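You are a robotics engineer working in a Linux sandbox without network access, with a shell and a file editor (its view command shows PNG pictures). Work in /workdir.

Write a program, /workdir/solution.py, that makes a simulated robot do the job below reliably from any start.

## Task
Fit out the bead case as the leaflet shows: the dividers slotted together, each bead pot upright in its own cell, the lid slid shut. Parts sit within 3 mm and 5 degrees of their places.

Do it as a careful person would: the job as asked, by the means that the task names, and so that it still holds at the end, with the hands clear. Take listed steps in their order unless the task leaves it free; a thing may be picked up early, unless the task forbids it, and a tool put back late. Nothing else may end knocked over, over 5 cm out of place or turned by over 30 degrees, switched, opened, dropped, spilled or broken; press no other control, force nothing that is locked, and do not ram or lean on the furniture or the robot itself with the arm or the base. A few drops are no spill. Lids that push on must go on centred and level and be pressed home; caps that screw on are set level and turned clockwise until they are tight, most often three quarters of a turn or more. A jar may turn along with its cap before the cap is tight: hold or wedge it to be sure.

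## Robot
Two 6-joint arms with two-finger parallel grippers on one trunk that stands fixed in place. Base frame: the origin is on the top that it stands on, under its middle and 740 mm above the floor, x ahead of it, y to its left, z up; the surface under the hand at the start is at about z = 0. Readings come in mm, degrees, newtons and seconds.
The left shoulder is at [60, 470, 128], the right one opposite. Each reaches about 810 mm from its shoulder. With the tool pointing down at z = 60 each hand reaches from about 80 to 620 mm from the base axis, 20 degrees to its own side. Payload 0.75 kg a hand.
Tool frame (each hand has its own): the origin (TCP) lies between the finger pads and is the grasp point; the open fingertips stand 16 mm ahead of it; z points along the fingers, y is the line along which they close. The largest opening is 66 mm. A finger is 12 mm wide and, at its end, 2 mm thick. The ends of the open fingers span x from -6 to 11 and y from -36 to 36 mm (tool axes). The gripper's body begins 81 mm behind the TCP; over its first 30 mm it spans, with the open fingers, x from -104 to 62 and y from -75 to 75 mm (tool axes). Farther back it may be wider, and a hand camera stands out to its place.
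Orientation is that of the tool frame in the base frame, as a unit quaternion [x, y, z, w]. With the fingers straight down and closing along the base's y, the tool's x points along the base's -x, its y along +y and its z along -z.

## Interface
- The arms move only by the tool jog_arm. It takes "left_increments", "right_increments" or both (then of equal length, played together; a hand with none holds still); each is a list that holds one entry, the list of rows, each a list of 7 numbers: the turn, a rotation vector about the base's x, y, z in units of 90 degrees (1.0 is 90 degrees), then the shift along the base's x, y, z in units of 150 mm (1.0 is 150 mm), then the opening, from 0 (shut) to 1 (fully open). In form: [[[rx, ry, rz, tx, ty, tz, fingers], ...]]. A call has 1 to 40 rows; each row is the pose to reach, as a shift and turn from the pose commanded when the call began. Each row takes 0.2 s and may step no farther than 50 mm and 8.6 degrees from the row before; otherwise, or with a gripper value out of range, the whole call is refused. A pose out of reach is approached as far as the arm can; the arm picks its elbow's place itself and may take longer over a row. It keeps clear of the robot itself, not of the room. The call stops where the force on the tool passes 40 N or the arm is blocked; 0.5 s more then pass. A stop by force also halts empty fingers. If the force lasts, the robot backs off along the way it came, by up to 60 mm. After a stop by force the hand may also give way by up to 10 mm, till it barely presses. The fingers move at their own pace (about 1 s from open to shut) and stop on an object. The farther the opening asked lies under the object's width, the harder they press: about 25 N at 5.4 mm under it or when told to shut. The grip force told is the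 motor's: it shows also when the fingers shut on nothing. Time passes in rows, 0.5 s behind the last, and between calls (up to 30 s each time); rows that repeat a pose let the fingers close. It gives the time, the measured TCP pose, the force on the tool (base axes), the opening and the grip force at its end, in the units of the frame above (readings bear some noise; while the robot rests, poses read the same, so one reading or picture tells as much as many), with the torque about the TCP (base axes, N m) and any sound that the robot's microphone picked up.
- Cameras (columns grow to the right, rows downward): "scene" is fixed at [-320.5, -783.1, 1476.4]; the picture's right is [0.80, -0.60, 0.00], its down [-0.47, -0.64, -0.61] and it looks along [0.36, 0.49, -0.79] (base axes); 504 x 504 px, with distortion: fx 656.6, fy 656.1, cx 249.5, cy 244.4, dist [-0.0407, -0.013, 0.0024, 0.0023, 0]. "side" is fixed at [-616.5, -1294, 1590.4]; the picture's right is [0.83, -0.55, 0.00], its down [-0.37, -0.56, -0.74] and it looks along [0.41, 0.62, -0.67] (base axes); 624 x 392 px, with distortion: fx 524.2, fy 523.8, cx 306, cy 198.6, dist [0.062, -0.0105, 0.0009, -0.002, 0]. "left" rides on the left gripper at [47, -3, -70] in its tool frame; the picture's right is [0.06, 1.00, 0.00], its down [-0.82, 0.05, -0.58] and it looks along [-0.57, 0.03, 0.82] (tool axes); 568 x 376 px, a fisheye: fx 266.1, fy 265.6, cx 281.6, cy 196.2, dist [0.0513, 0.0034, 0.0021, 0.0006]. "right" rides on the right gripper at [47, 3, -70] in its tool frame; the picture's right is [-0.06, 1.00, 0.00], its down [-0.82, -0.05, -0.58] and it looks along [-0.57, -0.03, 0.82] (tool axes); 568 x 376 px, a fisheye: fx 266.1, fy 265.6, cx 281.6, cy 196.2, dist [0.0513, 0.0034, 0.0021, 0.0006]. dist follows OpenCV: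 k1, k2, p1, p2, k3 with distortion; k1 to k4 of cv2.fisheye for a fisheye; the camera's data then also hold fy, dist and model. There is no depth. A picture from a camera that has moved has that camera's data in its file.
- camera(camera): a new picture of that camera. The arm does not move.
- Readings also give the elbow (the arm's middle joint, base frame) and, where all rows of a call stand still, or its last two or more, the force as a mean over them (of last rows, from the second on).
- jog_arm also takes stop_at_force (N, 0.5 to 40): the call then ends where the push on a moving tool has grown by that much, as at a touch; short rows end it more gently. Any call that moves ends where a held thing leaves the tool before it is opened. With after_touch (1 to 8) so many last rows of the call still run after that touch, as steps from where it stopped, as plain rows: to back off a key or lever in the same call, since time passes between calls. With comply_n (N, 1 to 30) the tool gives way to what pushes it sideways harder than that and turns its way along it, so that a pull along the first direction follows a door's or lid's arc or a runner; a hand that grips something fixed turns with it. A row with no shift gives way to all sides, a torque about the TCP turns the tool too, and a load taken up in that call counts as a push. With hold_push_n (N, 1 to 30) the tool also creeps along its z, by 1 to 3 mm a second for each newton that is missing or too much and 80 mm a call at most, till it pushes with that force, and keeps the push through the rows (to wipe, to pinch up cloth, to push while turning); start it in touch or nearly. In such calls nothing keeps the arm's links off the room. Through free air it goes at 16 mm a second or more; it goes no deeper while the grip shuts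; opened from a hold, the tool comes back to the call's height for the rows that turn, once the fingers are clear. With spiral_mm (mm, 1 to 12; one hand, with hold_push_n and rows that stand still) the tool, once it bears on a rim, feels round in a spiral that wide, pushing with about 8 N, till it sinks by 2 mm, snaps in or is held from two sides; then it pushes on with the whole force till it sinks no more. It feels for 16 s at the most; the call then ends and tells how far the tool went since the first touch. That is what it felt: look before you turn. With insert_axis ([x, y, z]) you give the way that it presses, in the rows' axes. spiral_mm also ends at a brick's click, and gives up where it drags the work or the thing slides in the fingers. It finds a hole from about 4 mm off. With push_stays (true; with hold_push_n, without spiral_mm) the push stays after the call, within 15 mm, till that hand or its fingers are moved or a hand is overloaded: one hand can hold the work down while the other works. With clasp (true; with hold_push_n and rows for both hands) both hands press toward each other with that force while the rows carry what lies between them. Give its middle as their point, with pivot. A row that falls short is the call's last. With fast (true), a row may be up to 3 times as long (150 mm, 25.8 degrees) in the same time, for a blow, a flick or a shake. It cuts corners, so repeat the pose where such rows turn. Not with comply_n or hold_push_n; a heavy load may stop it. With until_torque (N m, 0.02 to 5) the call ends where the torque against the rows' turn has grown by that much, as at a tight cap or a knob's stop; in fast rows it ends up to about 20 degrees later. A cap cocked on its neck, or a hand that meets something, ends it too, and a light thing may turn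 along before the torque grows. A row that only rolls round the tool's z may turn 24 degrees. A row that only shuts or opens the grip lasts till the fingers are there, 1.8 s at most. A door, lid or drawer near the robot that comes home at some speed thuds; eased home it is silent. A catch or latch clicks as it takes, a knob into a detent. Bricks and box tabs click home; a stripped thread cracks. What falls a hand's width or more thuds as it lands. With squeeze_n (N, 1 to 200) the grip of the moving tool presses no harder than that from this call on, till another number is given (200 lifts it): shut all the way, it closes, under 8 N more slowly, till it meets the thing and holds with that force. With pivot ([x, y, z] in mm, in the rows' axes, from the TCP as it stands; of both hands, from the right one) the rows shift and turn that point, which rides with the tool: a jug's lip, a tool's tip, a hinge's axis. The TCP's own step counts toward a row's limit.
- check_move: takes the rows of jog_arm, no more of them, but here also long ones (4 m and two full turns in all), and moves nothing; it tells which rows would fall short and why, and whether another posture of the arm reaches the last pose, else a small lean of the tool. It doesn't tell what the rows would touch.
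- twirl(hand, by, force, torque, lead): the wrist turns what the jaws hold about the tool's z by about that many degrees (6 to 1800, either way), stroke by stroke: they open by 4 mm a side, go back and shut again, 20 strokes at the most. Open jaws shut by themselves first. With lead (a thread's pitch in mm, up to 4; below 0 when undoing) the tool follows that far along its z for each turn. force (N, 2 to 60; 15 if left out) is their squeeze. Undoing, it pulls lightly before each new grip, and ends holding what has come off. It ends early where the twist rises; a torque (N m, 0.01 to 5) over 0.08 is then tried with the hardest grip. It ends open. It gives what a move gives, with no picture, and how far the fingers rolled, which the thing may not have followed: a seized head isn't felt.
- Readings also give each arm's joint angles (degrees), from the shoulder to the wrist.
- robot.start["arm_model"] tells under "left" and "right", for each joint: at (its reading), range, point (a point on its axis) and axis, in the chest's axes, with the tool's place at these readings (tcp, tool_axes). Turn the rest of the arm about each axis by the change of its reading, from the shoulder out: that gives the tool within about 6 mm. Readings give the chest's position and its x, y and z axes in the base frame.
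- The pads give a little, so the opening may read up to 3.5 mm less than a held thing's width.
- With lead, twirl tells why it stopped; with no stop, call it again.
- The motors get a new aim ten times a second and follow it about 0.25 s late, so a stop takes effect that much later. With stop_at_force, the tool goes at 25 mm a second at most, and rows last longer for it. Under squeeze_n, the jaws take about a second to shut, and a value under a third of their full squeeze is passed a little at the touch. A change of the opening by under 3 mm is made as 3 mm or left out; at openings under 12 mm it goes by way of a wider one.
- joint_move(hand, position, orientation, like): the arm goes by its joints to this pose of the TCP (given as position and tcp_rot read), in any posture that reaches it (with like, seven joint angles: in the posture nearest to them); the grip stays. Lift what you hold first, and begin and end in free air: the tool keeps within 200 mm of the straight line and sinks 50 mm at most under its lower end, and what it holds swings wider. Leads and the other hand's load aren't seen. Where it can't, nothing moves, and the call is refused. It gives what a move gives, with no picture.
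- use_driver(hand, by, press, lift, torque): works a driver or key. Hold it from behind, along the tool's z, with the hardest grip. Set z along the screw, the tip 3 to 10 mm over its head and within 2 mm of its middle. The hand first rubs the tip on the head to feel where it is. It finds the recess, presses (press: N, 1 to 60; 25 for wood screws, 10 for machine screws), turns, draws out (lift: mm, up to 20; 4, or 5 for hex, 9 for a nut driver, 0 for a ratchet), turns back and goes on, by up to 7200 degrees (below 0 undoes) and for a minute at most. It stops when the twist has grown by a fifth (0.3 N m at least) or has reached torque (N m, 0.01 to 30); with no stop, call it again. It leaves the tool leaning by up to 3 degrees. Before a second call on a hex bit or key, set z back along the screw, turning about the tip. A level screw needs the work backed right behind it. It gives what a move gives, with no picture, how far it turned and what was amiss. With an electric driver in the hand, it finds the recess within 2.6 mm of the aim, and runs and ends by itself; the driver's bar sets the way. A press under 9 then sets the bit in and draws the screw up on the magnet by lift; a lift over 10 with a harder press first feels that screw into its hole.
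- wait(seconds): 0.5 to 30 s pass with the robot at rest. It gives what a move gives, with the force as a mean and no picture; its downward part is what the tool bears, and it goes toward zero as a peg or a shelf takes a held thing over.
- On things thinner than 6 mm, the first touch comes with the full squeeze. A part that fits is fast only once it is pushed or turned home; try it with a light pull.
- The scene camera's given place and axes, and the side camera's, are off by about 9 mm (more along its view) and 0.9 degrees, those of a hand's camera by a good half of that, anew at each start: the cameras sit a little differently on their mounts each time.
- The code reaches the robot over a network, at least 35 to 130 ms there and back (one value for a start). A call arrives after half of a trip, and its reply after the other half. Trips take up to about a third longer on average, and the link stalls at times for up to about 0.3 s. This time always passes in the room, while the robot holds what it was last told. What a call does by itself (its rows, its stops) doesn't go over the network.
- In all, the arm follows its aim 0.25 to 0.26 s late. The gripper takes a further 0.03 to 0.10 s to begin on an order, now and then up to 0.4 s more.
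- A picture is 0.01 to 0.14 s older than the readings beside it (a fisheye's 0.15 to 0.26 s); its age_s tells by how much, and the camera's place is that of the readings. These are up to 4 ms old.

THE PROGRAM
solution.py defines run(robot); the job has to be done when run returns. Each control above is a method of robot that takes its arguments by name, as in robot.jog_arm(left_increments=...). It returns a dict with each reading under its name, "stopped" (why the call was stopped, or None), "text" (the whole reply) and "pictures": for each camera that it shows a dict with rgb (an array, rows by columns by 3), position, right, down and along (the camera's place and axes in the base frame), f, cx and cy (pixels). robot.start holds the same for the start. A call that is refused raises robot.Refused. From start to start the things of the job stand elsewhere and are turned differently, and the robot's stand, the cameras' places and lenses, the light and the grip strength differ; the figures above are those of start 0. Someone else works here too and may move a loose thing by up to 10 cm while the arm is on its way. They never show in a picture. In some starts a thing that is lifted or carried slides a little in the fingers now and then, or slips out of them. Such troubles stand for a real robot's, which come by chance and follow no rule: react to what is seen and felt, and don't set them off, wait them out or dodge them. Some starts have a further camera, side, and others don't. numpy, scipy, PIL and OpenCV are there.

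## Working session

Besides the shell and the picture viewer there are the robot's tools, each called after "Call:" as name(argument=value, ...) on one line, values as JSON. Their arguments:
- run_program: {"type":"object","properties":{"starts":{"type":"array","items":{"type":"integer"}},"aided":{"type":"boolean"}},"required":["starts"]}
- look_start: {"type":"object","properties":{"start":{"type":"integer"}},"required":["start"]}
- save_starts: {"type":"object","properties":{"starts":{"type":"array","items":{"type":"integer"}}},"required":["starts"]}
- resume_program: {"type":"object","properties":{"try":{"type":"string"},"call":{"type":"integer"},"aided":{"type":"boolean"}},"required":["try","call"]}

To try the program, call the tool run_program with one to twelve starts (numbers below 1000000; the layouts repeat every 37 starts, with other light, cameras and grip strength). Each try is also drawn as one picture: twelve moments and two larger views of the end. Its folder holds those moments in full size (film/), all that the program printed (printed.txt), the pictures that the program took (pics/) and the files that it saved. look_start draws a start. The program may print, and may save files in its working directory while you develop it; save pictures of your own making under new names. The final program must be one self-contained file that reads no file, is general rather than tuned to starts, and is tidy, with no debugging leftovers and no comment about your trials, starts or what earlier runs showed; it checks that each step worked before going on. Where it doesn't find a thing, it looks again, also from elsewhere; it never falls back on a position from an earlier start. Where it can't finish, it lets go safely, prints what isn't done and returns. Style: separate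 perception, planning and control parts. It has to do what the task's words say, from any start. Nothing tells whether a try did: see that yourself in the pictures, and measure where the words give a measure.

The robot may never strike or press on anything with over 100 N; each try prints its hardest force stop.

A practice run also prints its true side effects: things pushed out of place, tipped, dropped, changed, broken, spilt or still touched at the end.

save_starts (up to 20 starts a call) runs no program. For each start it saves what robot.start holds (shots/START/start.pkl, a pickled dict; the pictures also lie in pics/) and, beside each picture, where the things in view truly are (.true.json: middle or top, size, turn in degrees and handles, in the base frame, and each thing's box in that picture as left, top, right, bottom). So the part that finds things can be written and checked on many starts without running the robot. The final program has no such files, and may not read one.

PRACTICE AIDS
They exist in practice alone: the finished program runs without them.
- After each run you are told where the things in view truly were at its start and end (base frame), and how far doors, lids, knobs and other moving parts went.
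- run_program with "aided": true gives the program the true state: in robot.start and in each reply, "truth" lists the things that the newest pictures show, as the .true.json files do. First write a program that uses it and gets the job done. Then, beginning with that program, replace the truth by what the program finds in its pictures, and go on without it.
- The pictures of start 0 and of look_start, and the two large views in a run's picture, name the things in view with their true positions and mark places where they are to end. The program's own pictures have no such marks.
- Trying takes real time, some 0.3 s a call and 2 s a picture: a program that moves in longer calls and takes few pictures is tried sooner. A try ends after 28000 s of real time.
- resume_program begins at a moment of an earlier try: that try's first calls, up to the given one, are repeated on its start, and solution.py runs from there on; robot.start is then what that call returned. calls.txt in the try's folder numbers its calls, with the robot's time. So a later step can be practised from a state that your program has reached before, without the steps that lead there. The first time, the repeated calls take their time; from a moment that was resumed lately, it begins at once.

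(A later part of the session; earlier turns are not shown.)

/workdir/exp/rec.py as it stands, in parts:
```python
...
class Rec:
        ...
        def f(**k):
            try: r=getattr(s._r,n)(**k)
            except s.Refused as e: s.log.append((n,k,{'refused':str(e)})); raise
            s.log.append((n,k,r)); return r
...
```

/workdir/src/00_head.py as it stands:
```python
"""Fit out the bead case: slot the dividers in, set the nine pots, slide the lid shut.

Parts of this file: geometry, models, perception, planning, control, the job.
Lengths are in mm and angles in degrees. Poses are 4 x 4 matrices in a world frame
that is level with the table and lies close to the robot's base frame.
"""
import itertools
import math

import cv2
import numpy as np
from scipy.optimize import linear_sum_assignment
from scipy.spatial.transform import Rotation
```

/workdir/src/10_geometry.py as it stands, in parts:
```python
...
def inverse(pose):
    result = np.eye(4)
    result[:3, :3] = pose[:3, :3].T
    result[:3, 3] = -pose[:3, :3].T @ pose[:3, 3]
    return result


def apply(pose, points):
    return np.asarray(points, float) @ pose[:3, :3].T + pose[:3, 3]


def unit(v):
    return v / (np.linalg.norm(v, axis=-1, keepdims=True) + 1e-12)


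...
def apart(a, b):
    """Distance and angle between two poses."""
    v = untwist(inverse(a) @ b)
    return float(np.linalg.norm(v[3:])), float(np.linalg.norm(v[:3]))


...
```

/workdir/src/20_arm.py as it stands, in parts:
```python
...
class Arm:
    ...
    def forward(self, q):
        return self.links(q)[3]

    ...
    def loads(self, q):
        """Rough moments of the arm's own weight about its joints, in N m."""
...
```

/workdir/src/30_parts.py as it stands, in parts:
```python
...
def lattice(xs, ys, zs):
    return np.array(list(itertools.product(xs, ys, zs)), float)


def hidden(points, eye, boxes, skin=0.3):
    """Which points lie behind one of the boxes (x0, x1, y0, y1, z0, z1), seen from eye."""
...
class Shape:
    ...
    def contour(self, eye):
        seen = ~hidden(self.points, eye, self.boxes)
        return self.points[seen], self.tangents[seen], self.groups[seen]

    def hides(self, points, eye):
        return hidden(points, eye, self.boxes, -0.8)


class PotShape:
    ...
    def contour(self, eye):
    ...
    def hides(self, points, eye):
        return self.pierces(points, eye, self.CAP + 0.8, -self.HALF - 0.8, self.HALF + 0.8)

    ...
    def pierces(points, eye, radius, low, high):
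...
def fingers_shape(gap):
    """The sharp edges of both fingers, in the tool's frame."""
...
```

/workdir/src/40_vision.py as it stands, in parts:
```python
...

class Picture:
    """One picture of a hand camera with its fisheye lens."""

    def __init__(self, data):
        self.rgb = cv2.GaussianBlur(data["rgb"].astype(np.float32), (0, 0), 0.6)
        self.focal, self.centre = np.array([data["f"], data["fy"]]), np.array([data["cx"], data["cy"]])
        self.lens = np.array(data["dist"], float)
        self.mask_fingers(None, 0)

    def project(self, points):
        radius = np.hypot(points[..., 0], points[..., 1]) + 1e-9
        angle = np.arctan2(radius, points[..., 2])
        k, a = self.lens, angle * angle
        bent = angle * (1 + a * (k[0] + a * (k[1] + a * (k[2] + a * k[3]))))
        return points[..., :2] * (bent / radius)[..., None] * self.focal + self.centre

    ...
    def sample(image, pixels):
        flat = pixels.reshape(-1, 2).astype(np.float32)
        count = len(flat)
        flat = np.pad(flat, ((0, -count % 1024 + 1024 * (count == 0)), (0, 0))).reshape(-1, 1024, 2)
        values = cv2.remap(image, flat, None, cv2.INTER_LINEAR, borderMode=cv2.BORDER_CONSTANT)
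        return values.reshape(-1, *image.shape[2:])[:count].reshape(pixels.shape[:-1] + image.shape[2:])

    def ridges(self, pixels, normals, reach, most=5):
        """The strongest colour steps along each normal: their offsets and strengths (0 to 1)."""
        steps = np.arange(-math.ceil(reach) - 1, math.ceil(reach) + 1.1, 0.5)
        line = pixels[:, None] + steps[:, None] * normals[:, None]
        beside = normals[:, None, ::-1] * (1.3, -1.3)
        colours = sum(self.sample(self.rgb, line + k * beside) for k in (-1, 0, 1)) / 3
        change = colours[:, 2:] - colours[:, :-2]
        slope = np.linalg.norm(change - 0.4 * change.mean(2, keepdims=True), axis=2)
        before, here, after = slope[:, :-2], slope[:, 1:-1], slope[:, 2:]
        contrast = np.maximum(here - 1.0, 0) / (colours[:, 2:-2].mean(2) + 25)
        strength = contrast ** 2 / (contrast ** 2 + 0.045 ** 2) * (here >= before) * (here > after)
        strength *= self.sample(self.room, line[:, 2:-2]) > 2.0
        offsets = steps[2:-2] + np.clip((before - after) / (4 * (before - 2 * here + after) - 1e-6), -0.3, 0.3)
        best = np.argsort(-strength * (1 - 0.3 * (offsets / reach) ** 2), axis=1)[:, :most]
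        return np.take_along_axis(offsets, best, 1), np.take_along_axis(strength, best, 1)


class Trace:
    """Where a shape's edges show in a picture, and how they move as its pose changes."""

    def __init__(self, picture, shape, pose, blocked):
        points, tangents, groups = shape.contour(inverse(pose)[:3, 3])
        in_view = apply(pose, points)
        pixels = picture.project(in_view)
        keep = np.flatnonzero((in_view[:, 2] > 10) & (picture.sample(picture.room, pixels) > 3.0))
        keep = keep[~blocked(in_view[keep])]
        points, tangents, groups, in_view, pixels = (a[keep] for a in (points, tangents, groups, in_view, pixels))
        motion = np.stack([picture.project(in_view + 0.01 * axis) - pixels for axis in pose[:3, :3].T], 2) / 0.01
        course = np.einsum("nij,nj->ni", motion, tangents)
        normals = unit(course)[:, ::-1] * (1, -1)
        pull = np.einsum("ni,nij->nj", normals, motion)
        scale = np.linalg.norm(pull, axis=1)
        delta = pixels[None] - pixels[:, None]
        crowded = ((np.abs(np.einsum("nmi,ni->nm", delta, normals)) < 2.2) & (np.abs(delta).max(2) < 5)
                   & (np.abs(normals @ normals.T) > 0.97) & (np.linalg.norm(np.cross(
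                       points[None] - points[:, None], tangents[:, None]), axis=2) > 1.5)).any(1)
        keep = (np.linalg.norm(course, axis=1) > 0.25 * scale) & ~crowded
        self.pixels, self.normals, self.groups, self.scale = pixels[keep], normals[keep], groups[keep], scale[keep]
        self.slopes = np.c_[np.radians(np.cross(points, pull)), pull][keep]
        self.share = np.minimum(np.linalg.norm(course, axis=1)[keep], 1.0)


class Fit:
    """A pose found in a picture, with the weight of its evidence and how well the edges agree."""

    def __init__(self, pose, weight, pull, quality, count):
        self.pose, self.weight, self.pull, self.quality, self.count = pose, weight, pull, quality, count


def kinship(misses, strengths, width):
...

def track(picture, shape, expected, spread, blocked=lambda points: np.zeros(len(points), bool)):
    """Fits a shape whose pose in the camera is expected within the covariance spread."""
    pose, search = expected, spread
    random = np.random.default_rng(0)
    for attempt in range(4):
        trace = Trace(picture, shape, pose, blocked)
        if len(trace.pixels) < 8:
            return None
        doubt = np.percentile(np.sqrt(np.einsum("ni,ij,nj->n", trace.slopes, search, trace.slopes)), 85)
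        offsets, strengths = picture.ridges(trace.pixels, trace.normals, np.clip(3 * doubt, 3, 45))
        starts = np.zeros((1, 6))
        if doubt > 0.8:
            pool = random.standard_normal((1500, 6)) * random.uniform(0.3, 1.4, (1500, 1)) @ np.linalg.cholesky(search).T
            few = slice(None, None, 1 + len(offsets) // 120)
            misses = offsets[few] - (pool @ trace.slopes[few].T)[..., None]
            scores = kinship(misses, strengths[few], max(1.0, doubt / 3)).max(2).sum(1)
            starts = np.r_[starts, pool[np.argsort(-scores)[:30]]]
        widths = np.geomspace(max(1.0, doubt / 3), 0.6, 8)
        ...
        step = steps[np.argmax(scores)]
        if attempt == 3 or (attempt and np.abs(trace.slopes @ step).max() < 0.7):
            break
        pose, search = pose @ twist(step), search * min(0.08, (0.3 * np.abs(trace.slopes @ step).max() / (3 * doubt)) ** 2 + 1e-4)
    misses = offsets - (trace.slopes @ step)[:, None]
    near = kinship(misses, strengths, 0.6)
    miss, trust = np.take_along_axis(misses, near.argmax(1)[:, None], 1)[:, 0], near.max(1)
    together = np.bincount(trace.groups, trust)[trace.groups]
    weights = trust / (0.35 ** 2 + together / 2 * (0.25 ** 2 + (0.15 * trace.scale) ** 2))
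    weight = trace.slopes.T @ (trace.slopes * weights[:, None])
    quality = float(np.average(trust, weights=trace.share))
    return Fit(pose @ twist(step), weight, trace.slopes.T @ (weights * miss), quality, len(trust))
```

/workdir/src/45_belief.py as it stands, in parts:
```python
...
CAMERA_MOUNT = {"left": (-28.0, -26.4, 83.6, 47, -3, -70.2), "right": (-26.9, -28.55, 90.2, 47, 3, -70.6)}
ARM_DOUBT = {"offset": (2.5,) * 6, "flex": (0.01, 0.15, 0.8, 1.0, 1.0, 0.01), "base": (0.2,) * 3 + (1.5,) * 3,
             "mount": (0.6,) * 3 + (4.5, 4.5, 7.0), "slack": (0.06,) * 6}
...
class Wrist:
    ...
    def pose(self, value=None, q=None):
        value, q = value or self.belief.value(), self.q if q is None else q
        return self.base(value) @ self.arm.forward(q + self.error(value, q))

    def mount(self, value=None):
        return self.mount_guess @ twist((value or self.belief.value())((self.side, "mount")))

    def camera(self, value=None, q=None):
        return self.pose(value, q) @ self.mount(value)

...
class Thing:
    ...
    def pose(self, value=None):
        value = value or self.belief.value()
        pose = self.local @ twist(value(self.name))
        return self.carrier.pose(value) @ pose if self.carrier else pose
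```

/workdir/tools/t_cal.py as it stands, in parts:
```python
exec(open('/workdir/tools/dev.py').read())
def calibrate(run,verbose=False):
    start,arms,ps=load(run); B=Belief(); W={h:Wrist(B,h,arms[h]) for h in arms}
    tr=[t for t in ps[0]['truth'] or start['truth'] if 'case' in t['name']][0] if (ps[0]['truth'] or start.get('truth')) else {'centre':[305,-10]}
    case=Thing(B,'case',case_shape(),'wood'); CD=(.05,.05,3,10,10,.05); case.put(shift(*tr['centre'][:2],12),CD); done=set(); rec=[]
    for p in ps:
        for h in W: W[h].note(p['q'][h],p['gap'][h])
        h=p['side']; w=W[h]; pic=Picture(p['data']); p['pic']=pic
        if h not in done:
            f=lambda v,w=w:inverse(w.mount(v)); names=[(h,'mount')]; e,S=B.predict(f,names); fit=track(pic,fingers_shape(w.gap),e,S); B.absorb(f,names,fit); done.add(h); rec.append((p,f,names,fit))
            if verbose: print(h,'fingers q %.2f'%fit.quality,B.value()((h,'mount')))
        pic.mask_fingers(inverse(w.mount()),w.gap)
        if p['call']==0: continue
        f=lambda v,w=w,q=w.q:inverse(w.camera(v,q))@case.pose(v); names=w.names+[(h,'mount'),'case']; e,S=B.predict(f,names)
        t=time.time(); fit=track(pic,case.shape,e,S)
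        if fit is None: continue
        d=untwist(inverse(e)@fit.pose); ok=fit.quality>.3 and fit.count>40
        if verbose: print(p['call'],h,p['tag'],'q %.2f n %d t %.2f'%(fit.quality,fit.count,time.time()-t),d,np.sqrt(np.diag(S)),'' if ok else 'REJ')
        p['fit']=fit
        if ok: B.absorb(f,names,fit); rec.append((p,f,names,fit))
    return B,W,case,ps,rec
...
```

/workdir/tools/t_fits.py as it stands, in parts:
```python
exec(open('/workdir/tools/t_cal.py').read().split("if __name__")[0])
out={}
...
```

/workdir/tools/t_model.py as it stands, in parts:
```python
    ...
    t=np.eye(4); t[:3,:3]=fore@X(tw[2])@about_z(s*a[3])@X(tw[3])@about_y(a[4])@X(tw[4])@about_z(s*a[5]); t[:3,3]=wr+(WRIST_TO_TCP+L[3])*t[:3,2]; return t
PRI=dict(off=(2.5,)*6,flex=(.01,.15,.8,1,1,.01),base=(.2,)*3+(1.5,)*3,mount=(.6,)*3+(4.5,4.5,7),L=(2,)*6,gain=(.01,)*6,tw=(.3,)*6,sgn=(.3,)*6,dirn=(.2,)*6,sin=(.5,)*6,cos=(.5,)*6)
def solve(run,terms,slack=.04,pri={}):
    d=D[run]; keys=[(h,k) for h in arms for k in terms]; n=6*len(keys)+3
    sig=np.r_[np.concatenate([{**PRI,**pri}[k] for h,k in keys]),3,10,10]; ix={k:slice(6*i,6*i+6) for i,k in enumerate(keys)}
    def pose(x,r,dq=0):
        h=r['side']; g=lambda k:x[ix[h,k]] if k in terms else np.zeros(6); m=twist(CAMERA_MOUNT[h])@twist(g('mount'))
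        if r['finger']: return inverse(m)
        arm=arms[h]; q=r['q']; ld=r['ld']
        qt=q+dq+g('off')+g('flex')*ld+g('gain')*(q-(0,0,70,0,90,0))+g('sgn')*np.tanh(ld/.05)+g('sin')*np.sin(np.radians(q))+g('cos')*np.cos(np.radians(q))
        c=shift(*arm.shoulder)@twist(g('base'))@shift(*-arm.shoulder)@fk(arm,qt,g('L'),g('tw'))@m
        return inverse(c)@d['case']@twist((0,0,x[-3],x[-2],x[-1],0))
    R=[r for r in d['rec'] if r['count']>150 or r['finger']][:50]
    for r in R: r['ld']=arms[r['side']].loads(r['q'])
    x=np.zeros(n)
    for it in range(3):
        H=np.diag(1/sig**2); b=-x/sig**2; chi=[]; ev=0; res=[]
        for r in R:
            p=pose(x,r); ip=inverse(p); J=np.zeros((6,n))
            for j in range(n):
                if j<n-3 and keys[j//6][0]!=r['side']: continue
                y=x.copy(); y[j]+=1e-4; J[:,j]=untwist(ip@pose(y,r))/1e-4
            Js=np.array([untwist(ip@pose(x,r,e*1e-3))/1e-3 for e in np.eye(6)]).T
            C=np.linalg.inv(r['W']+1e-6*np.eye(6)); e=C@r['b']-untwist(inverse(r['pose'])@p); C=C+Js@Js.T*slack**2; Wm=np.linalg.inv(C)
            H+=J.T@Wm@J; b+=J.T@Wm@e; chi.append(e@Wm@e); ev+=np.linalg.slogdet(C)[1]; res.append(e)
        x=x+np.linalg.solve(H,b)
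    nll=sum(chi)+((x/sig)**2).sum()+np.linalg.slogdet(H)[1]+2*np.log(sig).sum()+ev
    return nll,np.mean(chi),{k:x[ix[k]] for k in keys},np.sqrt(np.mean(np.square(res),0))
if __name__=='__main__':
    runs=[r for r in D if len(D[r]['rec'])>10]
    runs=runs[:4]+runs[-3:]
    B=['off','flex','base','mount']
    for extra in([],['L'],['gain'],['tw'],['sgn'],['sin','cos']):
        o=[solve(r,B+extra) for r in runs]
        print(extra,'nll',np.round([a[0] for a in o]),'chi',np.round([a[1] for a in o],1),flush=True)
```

```bash
cd /workdir && python3 - <<'E'
import re
s=open('src/40_vision.py').read()
s=s.replace('''class Picture:
    """One picture of a hand camera with its fisheye lens."""

    def __init__(self, data):
        self.rgb = cv2.GaussianBlur(data["rgb"].astype(np.float32), (0, 0), 0.6)
''','''class Colour:
    """A paint: its red-green and yellow-blue tint, its range of brightness, how pale it may look."""

    def __init__(self, red, yellow, dimmest=0, brightest=255, palest=1.0):
        self.tint, self.palest = np.array([red, yellow]), palest
        self.levels = math.log(dimmest + 10), math.log(brightest + 10)

    def distance(self, rgb):
        """How far colours are from this paint, in steps that can just be told apart."""
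        level = rgb.mean(-1) + 10
        red, yellow = tint_of(rgb)
        size = self.tint @ self.tint
        share = np.clip((red * self.tint[0] + yellow * self.tint[1]) / (size + 1e-9), self.palest, 1.2)
        off = np.hypot(red - share * self.tint[0], yellow - share * self.tint[1])
        shade = np.log(level) - np.clip(np.log(level), *self.levels)
        return np.hypot(off / (0.016 + 0.1 * share * math.sqrt(size)), shade / 0.25)

    def likeness(self, rgb):
        return 1 / (1 + (self.distance(rgb) / 2) ** 4)


def tint_of(rgb):
    total = rgb.sum(-1) + 30
    return (rgb[..., 0] - rgb[..., 1]) / total, ((rgb[..., 0] + rgb[..., 1]) / 2 - rgb[..., 2]) / total


class Picture:
    """One picture of a hand camera with its fisheye lens."""

    def __init__(self, data, gains=1.0):
        self.rgb = cv2.GaussianBlur((data["rgb"] * gains).astype(np.float32), (0, 0), 0.6)
''')
a=s.index('    def ridges(');b=s.index('class Trace')
s=s[:a]+'''    def ridges(self, trace, colour, reach, most=5):
        """The likeliest colour steps along each normal: their offsets and strengths (0 to 1)."""
        steps = np.arange(-math.ceil(reach) - 2, math.ceil(reach) + 2.1, 0.5)
        line = trace.pixels[:, None] + steps[:, None] * trace.normals[:, None]
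        beside = trace.normals[:, None, ::-1] * (1.3, -1.3)
        colours = sum(self.sample(self.rgb, line + k * beside) for k in (-1, 0, 1)) / 3
        change = colours[:, 4:-2] - colours[:, 2:-4]
        slope = np.linalg.norm(change - 0.4 * change.mean(2, keepdims=True), axis=2)
        before, here, after = slope[:, :-2], slope[:, 1:-1], slope[:, 2:]
        contrast = np.maximum(here - 1.0, 0) / (colours[:, 4:-4].mean(2) + 25)
        strength = contrast ** 2 / (contrast ** 2 + 0.045 ** 2) * (here >= before) * (here > after)
        strength *= self.sample(self.room, line[:, 4:-4]) > 2.0
        far = colour.distance(colours)
        behind, ahead = trace.covered[:, :1], trace.covered[:, 1:]
        inner, outer = np.where(behind, far[:, :-8], far[:, 8:]), np.where(behind, far[:, 8:], far[:, :-8])
        border = (0.15 + 0.85 / (1 + (inner / 3.5) ** 4)) * np.clip(0.35 + 0.4 * (outer - inner), 0.1, 1)
        within = 0.3 + 0.7 / (1 + (np.maximum(inner, outer) / 4) ** 4)
        strength *= np.where(behind != ahead, border, np.where(behind, within, 1.0))
        offsets = steps[4:-4] + np.clip((before - after) / (4 * (before - 2 * here + after) - 1e-6), -0.3, 0.3)
        best = np.argsort(-strength * (1 - 0.3 * (offsets / reach) ** 2), axis=1)[:, :most]
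        return np.take_along_axis(offsets, best, 1), np.take_along_axis(strength, best, 1)


'''+s[b:]
a=s.index('class Trace');b=s.index('class Fit')
s=s[:a]+'''class Trace:
    """Where a shape's edges show in a picture, and how they move as its pose changes."""

    def __init__(self, picture, shape, pose, blocked):
        eye = inverse(pose)[:3, 3]
        points, tangents, groups = shape.contour(eye)
        in_view = apply(pose, points)
        pixels = picture.project(in_view)
        keep = np.flatnonzero((in_view[:, 2] > 10) & (picture.sample(picture.room, pixels) > 3.0))
        keep = keep[~blocked(in_view[keep])]
        points, tangents, groups, in_view, pixels = (a[keep] for a in (points, tangents, groups, in_view, pixels))
        motion = np.stack([picture.project(in_view + 0.01 * axis) - pixels for axis in pose[:3, :3].T], 2) / 0.01
        course = np.einsum("nij,nj->ni", motion, tangents)
        normals = unit(course)[:, ::-1] * (1, -1)
        pull = np.einsum("ni,nij->nj", normals, motion)
        scale, speed = np.linalg.norm(pull, axis=1), np.linalg.norm(course, axis=1)
        aside = 1.8 * pull / scale[:, None] ** 2
        covered = np.stack([shape.hides(3 * (points + s * aside) - 2 * eye, eye, 0) for s in (-1, 1)], 1)
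        i, j = cKDTree(pixels).query_pairs(5.0, output_type="ndarray").T
        close = ((np.abs(((pixels[i] - pixels[j]) * normals[i]).sum(1)) < 2.2)
                 & (np.abs((normals[i] * normals[j]).sum(1)) > 0.97)
                 & (np.linalg.norm(np.cross(points[i] - points[j], tangents[i]), axis=1) > 1.5))
        crowded = np.isin(np.arange(len(points)), np.r_[i[close], j[close]])
        border = covered[:, 0] != covered[:, 1]
        keep = (speed > 0.25 * scale) & (border | ~crowded)
        self.pixels, self.normals, self.groups = pixels[keep], normals[keep], groups[keep]
        self.covered, self.blur = covered[keep], np.hypot(0.25 + 0.5 * crowded, 0.15 * scale)[keep]
        self.slopes = np.c_[np.radians(np.cross(points, pull)), pull][keep]
        self.share = (np.minimum(speed, 1.0) * np.where(border, 1.5, 0.6))[keep]


'''+s[b:]
s=s.replace('def track(picture, shape, expected','def track(picture, shape, colour, expected').replace('picture.ridges(trace.pixels, trace.normals, np','picture.ridges(trace, colour, np').replace('(0.25 ** 2 + (0.15 * trace.scale) ** 2)','trace.blur ** 2')
open('src/40_vision.py','w').write(s)
s=open('src/30_parts.py').read()
s=s.replace('''    def hides(self, points, eye):
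        return hidden(points, eye, self.boxes, -0.8)''','''    def hides(self, points, eye, margin):
        return hidden(points, eye, self.boxes, -margin)''').replace('''    def hides(self, points, eye):
        return self.pierces(points, eye, self.CAP + 0.8, -self.HALF - 0.8, self.HALF + 0.8)''','''    def hides(self, points, eye, margin):
        return (self.pierces(points, eye, self.CAP + margin, self.NECK - margin, self.HALF + margin)
                | self.pierces(points, eye, self.BODY + margin, -self.HALF - margin, self.NECK))''')
open('src/30_parts.py','w').write(s)
s=open('src/00_head.py').read()
s=s.replace('from scipy.spatial.transform','from scipy.spatial import cKDTree\nfrom scipy.spatial.transform'); open('src/00_head.py','w').write(s)
s=open('src/45_belief.py').read()
s=s.replace('(0.2,) * 3 + (1.5,) * 3','(0.25,) * 3 + (3.0,) * 3').replace('(0.01, 0.15, 0.8, 1.0, 1.0, 0.01)','(0.01, 0.15, 0.8, 1.5, 2.0, 0.01)'); open('src/45_belief.py','w').write(s)
s=open('tools/t_cal.py').read()
s=s.replace("track(pic,fingers_shape(w.gap),e,S)","track(pic,fingers_shape(w.gap),WOOD,e,S)").replace("track(pic,case.shape,e,S)","track(pic,case.shape,WOOD,e,S)").replace("def calibrate","WOOD=Colour(.06,.115,25,255,.85)\ndef calibrate").replace("pic=Picture(p['data']);","pic=Picture(p['data'],G[h]);").replace("done=set();","done=set(); G={h:np.ones(3) for h in W}; rims={h:[] for h in W};")
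s=s.replace("        if ok: B","""        if ok and fit.quality>.45 and fit.count>200:
            P=np.array([*lattice((-80,80),np.linspace(-80,80,9),(58,)),*lattice(np.linspace(-70,70,9),(92,),(58,))]); px=pic.project(apply(fit.pose,P)); px=px[pic.sample(pic.room,px)>3]
            if len(px)>5:
                m=np.median(pic.sample(pic.rgb,px),0)/G[h]; g=np.array([162,138,103])/m; rims[h].append(g/g.mean()); G[h]=np.median(rims[h],0)
        p['gains']=G; p['cam']=w.camera(); p['mount']=w.mount()
        if ok: B""")
open('tools/t_cal.py','w').write(s)
E
export OMP_NUM_THREADS=1; python3 tools/t_cal.py runs/012_start13 6 | cut -c1-150
```

```text
right fingers q 0.87 [-0.21 -0.16  0.21  3.32 -2.65  0.03]
left fingers q 0.83 [-0.14  0.45  0.34 -3.17 -0.43  8.51]
8 right over q 0.83 n 355 t 0.18 [-0.65 -0.31 -1.39  4.23 -6.76  1.75] [ 4.83  3.22  4.76 31.59 31.97 32.62] 
10 right cal q 0.82 n 442 t 0.15 [-0.41  0.13  0.23 -0.74  0.63 -1.52] [0.74 0.87 0.37 4.87 5.68 6.26] 
13 right cal q 0.79 n 433 t 0.13 [ 0.16 -0.03  0.04  0.33  0.79 -0.41] [0.34 0.37 0.15 1.7  1.22 1.04] 
15 right cal q 0.78 n 454 t 0.14 [-0.52  0.11  0.02 -0.77 -2.68 -1.33] [0.24 0.3  0.16 1.44 0.94 0.88] 
17 right cal q 0.80 n 416 t 0.14 [ 0.28  0.06  0.24 -1.37  1.85  0.94] [0.31 0.22 0.17 1.18 1.36 1.15] 
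19 right cal q 0.76 n 438 t 0.15 [ 0.26 -0.26 -0.04  1.28  2.06 -0.09] [0.17 0.17 0.11 0.79 0.76 0.89] 
21 right cal q 0.79 n 479 t 0.16 [-0.16  0.05  0.03 -1.56 -1.19 -1.1 ] [0.16 0.2  0.13 0.95 0.81 1.34] 
23 right cal q 0.80 n 580 t 0.16 [ 0.07  0.05  0.12 -1.44  0.01  0.39] [0.2  0.16 0.11 0.88 0.84 0.84] 
26 right rack q 0.79 n 144 t 0.06 [-0.03 -0.09 -0.04  1.73 -0.16 -0.42] [0.13 0.18 0.1  1.67 0.94 1.02] 
28 right rack q 0.70 n 309 t 0.03 [ 0.06  0.02  0.05 -0.85  0.66  0.53] [0.13 0.16 0.1  1.06 0.79 0.89] 
30 right rack q 0.79 n 389 t 0.14 [-0.04  0.07  0.02 -0.62  0.02 -0.14] [0.12 0.14 0.09 0.83 0.69 1.21] 
32 right rack q 0.84 n 202 t 0.08 [-0.04  0.17  0.09 -1.87 -0.09 -1.01] [0.14 0.14 0.1  0.97 0.68 1.21] 
36 left over q 0.59 n 361 t 0.27 [-0.54 -0.58 -3.84  0.09 -4.65 -3.71] [ 4.77  3.52  3.73 33.95 32.8  37.37] 
39 left cal q 0.71 n 276 t 0.12 [ 0.86 -0.15  0.46 -4.01  2.36 -0.69] [0.87 0.81 0.5  4.01 4.95 3.  ] 
41 left cal q 0.72 n 444 t 0.18 [-0.25 -0.17  0.06 -1.19 -1.42  1.6 ] [0.35 0.32 0.19 1.33 1.14 1.07] 
43 left cal q 0.75 n 418 t 0.14 [-0.1   0.38 -0.06 -2.7  -1.29  2.62] [0.36 0.31 0.16 1.77 1.37 2.51] 
46 left cal q 0.70 n 429 t 0.14 [ 0.05  0.29 -0.1  -0.08  0.31 -2.13] [0.23 0.21 0.12 0.97 0.86 1.01] 
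48 left cal q 0.73 n 441 t 0.14 [-0.42 -0.48  0.39  2.66 -1.22  2.38] [0.17 0.22 0.15 1.05 0.77 0.98] 
50 left cal q 0.79 n 392 t 0.12 [-0.18  0.04 -0.19 -0.66 -0.36  1.98] [0.2  0.19 0.14 1.08 0.95 0.92] 
52 left cal q 0.70 n 368 t 0.13 [ 0.33  0.22 -0.2  -2.29  1.31 -0.72] [0.15 0.14 0.12 0.81 0.75 0.86] 
54 left survey q 0.30 n 39 t 0.04 [-0.25 -0.09 -0.04  0.67 -2.17  2.45] [0.2  0.22 0.1  2.09 1.39 1.6 ] REJ
56 left survey q 0.19 n 115 t 0.10 [-0.03  0.02  0.04 -0.03  0.76  0.15] [0.13 0.17 0.11 1.32 0.96 1.02] REJ
58 left survey q 0.69 n 555 t 0.17 [-0.15  0.16 -0.19 -0.74 -1.92  0.17] [0.15 0.12 0.1  0.79 0.83 0.81] 
60 left survey q 0.47 n 318 t 0.11 [-0.03 -0.07  0.05  1.63 -0.12  0.56] [0.14 0.14 0.1  1.15 0.81 1.34] 
62 left survey q 0.51 n 191 t 0.08 [-0.51  0.02 -0.14 -2.17 -3.23  4.22] [0.16 0.22 0.09 1.44 0.97 1.49] 
80 left close orange bead pot q 0.15 n 24 t 0.03 [ 0.07  0.08 -0.04 -0.79  0.06 -0.74] [0.19 0.13 0.11 0.87 1.16 1.49] REJ
left offset [-0.77 -1.88  0.49  0.29  0.49  2.45]
left flex [ 0.    0.07 -0.01  0.51 -1.12  0.  ]
left base [ 0.1   0.61 -0.    0.15 -2.15 -3.26]
left mount [-0.16  0.83  0.36 -3.77 -0.54  8.56]
left slack [-0.  0.  0. -0.  0.  0.]
right offset [-0.54  0.09 -0.92  0.99 -0.75 -1.12]
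right flex [ 0.    0.02  0.26 -0.35 -1.59  0.  ]
right base [-0.05 -0.22 -0.   -0.52  1.9   0.52]
right mount [-0.25 -0.    0.21  3.06 -2.76 -0.08]
right slack [-0. -0. -0. -0. -0.  0.]
[  0.01  -0.01  -0.38 309.09  -7.17  12.  ]
```

```bash
cd /workdir && export OMP_NUM_THREADS=1 && cat > tools/t_fits.py <<'E'
exec(open('/workdir/tools/t_cal.py').read().split("if __name__")[0])
from multiprocessing import Pool
def one(run):
    B,W,case,ps,rec=calibrate(run)
    print(run,len(rec),np.round([f.quality for *_,f in rec],1).mean().round(2),[ps[-1]['gains'][h] for h in W],flush=True)
    return run,dict(case=case.pose(),gains=ps[-1]['gains'],rec=[dict(side=p['side'],q=p['q'][p['side']],call=p['call'],finger=len(n)==1,pose=f.pose,W=f.weight,b=f.pull,quality=f.quality,count=f.count) for p,_,n,f in rec])
out=dict(Pool(2).map(one,[r for r in sorted(glob.glob('runs/012_start*')) if r!='runs/012_start0']+sorted(glob.glob('runs/008_start*')),1))
pickle.dump(out,open('view/fits.pkl','wb'))
E
time python3 tools/t_fits.py; python3 - <<'E'
s=open('/workdir/tools/t_model.py').read()
s=s.replace("+g('sgn')*np.tanh(ld/.05)","+g('sgn')*np.tanh(ld/.05)+g('dirn')*r['dir']+g('f6')*r['l6']")
s=s.replace("    for r in R: r['ld']=arms[r['side']].loads(r['q'])","""    last={}
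    for r in d['rec']:
        r['ld']=arms[r['side']].loads(r['q']); r['dir']=np.sign(r['q']-last.get(r['side'],r['q'])); last[r['side']]=r['q']; t=arms[r['side']].forward(r['q']); r['l6']=np.r_[0,0,0,0,0,t[2,1]]""").replace("sin=(.5,)*6","f6=(1,)*6,sin=(.5,)*6").replace("(.01,.15,.8,1,1,.01),base=(.2,)*3+(1.5,)*3","(.01,.15,.8,1.5,2,.01),base=(.25,)*3+(3,)*3")
s=s[:s.index("if __name__")]+'''
if __name__=='__main__':
    from multiprocessing import Pool
    runs=list(D)[:11]; B=['off','flex','base','mount']; P=Pool(2)
    for extra in([],['L'],['gain'],['tw'],['sgn'],['dirn'],['f6'],['sin','cos']):
        o=P.starmap(solve,[(r,B+extra) for r in runs])
        print(extra,'nll %.0f'%sum(a[0] for a in o),np.round([a[0] for a in o]),'chi',np.round([a[1] for a in o],1),flush=True)
'''
open('/workdir/tools/t_model.py','w').write(s)
E
time python3 tools/t_model.py
```

```text
runs/012_start13 25 0.74 [array([1.03, 1.01, 0.97]), array([1.08, 0.99, 0.93])]
runs/012_start16 25 0.68 [array([1.01, 1.  , 0.99]), array([0.97, 0.98, 1.06])]
runs/012_start2 27 0.72 [array([1.01, 0.97, 1.02]), array([0.97, 0.99, 1.04])]
runs/012_start22 19 0.71 [array([0.87, 0.99, 1.14]), array([1.02, 0.99, 0.99])]
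runs/012_start27 29 0.77 [array([1.05, 0.98, 0.97]), array([1.04, 0.99, 0.98])]
runs/012_start32 21 0.67 [array([1.02, 0.98, 1.  ]), array([1.04, 0.99, 0.97])]
runs/012_start34 13 0.48 [array([0.99, 0.98, 1.03]), array([1., 1., 1.])]
runs/012_start35 20 0.73 [array([1.03, 0.99, 0.98]), array([1.04, 0.99, 0.97])]
runs/012_start4 29 0.76 [array([0.9 , 1.  , 1.11]), array([1.03, 0.98, 0.99])]
runs/012_start9 20 0.69 [array([1.07, 0.96, 0.97]), array([1.04, 0.99, 0.97])]
runs/008_start0 74 0.78 [array([1.01, 0.99, 1.  ]), array([1.  , 0.99, 1.01])]
runs/008_start3 74 0.76 [array([1.04, 0.98, 0.98]), array([1.07, 0.99, 0.95])]
runs/008_start8 74 0.8 [array([1.07, 1.  , 0.93]), array([1.05, 0.99, 0.95])]
[] nll 1801 [ 20. 409. 114.  66.  87.  19. 358. 330. 170. 175.  53.] chi [ 0.1 21.8  8.9  7.5  6.3  6.2 19.5 17.3 11.1 11.9  6.8]
['L'] nll 1571 [ 20. 312. 105.  60.  83.  10. 321. 316. 143. 148.  52.] chi [ 0.1 16.2  7.9  6.5  5.4  5.  17.  16.2  9.   9.8  6. ]
['gain'] nll 1728 [ 20. 411. 119.  70. 103.  36. 293. 317. 141. 165.  54.] chi [ 0.1 20.5  7.9  6.4  5.8  5.5 14.9 15.4  7.9 10.2  5.4]
['tw'] nll 1403 [ 20. 221. 105.  61.  79.  31. 313. 265. 111. 137.  60.] chi [ 0.1 11.7  7.5  6.   5.   5.8 16.3 13.3  7.1  9.2  6. ]
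['sgn'] nll 1763 [ 20. 361. 126.  68.  90.  30. 333. 330. 167. 181.  58.] chi [ 0.1 19.2  8.9  7.1  6.   6.1 17.5 16.8 10.4 11.7  6.4]
['dirn'] nll 1919 [ 20. 374. 134. 100. 107.  34. 362. 352. 177. 175.  85.] chi [ 0.1 18.1  7.6  6.7  5.   4.8 17.6 16.4  9.2  9.9  6.1]
['f6'] nll 1825 [ 20. 408. 118.  73.  92.  24. 349. 331. 175. 180.  55.] chi [ 0.1 21.4  8.7  7.5  6.2  6.1 18.8 17.1 11.1 11.8  6.5]
['sin', 'cos'] nll 1619 [ 20. 393. 113.  74. 105.  25. 279. 282. 116. 160.  51.] chi [ 0.1 18.9  7.1  6.2  5.6  4.5 13.3 12.9  6.   9.3  4.9]multiprocessing.pool.RemoteTraceback: 
"""
Traceback (most recent call last):
  File "/workdir/tools/t_fits.py", line 5, in one
    print(run,len(rec),np.round([f.quality for *_,f in rec],1).mean().round(2),[ps[-1]['gains'][h] for h in W],flush=True)
                                                                                ~~~~~~^^^^^^^^^
KeyError: 'gains'
"""

The above exception was the direct cause of the following exception:

Traceback (most recent call last):
  File "/workdir/tools/t_fits.py", line 7, in <module>
    out=dict(Pool(2).map(one,[r for r in sorted(glob.glob('runs/012_start*')) if r!='runs/012_start0']+sorted(glob.glob('runs/008_start*')),1))
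             ~~~~~~~~~~~^^^^^^^^^^^^^^^^^^^^^^^^^^^^^^^^^^^^^^^^^^^^^^^^^^^^^^^^^^^^^^^^^^^^^^^^^^^^^^^^^^^^^^^^^^^^^^^^^^^^^^^^^^^^^^^^^^^^^^
KeyError: 'gains'

real	1m5.282s
user	1m48.858s
sys	0m7.885s

real	1m5.894s
user	2m6.114s
sys	0m0.173s
```

```bash
cd /workdir && export OMP_NUM_THREADS=1; sed -i "s/ps\[-1\]\['gains'\]/[p for p in ps if 'gains' in p][-1]['gains']/g" tools/t_fits.py; python3 tools/t_cal.py runs/012_start34 6 | cut -c1-150 | head -24;  python3 - <<'E'
exec(open('/workdir/tools/t_cal.py').read().split("if __name__")[0])
for s in (9,22):
    B,W,case,ps,rec=calibrate('runs/012_start%d'%s); print([(p['side'][0],round(p['fit'].quality,2)) for p in ps if 'fit' in p])
E
```

```text
right fingers q 0.80 [-0.12 -0.18  0.09 -1.47  2.93  1.92]
left fingers q 0.90 [ 0.17  0.26  0.03 -1.28 -1.37  0.39]
7 right over q 0.41 n 341 t 0.13 [ 4.47  3.37  0.68  0.08  1.46 -1.27] [ 4.83  3.23  4.76 33.61 31.92 36.27] 
9 right cal q 0.35 n 390 t 0.22 [ -0.28   2.19   0.43 -12.04   1.97   0.44] [0.7  0.84 0.33 4.58 5.19 4.83] 
12 right cal q 0.44 n 351 t 0.16 [ 1.18  0.31  0.32 -5.04  5.17  0.73] [0.35 0.38 0.15 2.02 1.24 1.33] 
14 right cal q 0.20 n 425 t 0.21 [ 0.7  -0.48 -0.    1.77  3.76  1.43] [0.27 0.28 0.17 1.29 1.02 0.96] REJ
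16 right cal q 0.18 n 421 t 0.18 [ 0.1  -0.06  0.14 -0.08  0.37  1.58] [0.4  0.3  0.2  1.91 1.7  1.11] REJ
18 right cal q 0.19 n 407 t 0.17 [-0.41 -0.02 -0.03  3.25 -1.62 -0.58] [0.23 0.22 0.13 1.22 1.12 1.18] REJ
20 right cal q 0.18 n 459 t 0.21 [-0.07  0.09  0.35 -2.77  2.58  0.23] [0.26 0.34 0.2  1.27 1.44 1.86] REJ
22 right cal q 0.26 n 387 t 0.17 [ 0.81  0.42  0.01 -2.03  3.48  1.84] [0.52 0.37 0.26 1.8  2.12 1.62] REJ
24 right rack q 0.09 n 142 t 0.14 [-0.46  0.31  0.12 -7.6  -6.47 -3.8 ] [0.2  0.26 0.14 3.53 1.82 1.52] REJ
26 right rack q 0.08 n 383 t 0.14 [-0.25  0.14  0.14 -5.68 -3.15 -2.27] [0.23 0.31 0.14 3.96 2.09 1.63] REJ
28 right rack q 0.17 n 371 t 0.13 [ 0.38 -0.6   0.09  1.93  1.59  6.22] [0.28 0.33 0.14 3.75 1.67 3.16] REJ
30 right rack q 0.36 n 81 t 0.07 [ 0.43 -0.75  0.24  0.29  1.33  4.81] [0.31 0.38 0.17 4.4  1.61 3.32] 
34 left over q 0.46 n 363 t 0.26 [ 2.72  1.58 -6.07 -8.79 25.02 -9.55] [ 4.97  3.23  3.74 32.55 33.27 35.23] 
37 left cal q 0.36 n 425 t 0.17 [ 0.04  0.89 -0.4  -3.57  5.47 -0.63] [0.64 0.68 0.33 3.13 2.5  3.09] 
40 left cal q 0.28 n 452 t 0.16 [ 0.41  0.48 -0.06 -2.35  3.88 -1.71] [0.29 0.25 0.14 1.26 1.63 1.05] REJ
42 left cal q 0.37 n 488 t 0.34 [-1.19 -0.75  0.51  5.17 -4.9   5.21] [0.51 0.62 0.28 3.31 3.58 2.7 ] 
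44 left cal q 0.30 n 390 t 0.17 [ 0.    0.1  -0.39 -2.86 -1.1  -0.1 ] [0.31 0.25 0.17 1.37 1.34 1.12] REJ
46 left cal q 0.50 n 365 t 0.14 [-0.92  0.36  0.11 -2.22 -3.58  2.25] [0.23 0.24 0.13 1.06 0.93 0.77] 
48 left cal q 0.16 n 429 t 0.19 [ 0.33 -0.12  0.22  2.68  2.08 -1.67] [0.23 0.26 0.15 1.29 1.2  1.26] REJ
50 left cal q 0.31 n 329 t 0.16 [-0.2  -0.16 -0.05 -0.11 -2.05  1.77] [0.25 0.21 0.19 1.01 1.16 1.13] 
52 left survey q 0.04 n 67 t 0.07 [-0.1  -0.02 -0.04 -0.72 -1.26  0.86] [0.22 0.26 0.12 2.49 2.29 1.77] REJ
54 left survey q 0.23 n 142 t 0.09 [ 0.01  0.13 -0.09 -1.56 -0.32  0.06] [0.16 0.19 0.13 1.32 1.5  1.11] REJ
[('r', 0.86), ('r', 0.82), ('r', 0.77), ('r', 0.77), ('r', 0.7), ('r', 0.73), ('r', 0.82), ('r', 0.73), ('r', 0.83), ('r', 0.73), ('r', 0.78), ('r', 0.82), ('l', 0.55), ('l', 0.27), ('l', 0.42), ('l', 0.26), ('l', 0.4), ('l', 0.34), ('l', 0.3), ('l', 0.47), ('l', 0.04), ('l', 0.39), ('l', 0.23), ('l', 0.23), ('l', 0.26), ('l', 0.19), ('l', 0.25)]
[('r', 0.85), ('r', 0.81), ('r', 0.81), ('r', 0.77), ('r', 0.69), ('r', 0.75), ('r', 0.81), ('r', 0.79), ('r', 0.83), ('r', 0.75), ('r', 0.8), ('r', 0.83), ('l', 0.49), ('l', 0.46), ('l', 0.25), ('l', 0.26), ('l', 0.17), ('l', 0.29), ('l', 0.39), ('l', 0.24), ('l', 0.11), ('l', 0.04), ('l', 0.36), ('l', 0.34), ('l', 0.13), ('l', 0.71), ('l', 0.02)]
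```

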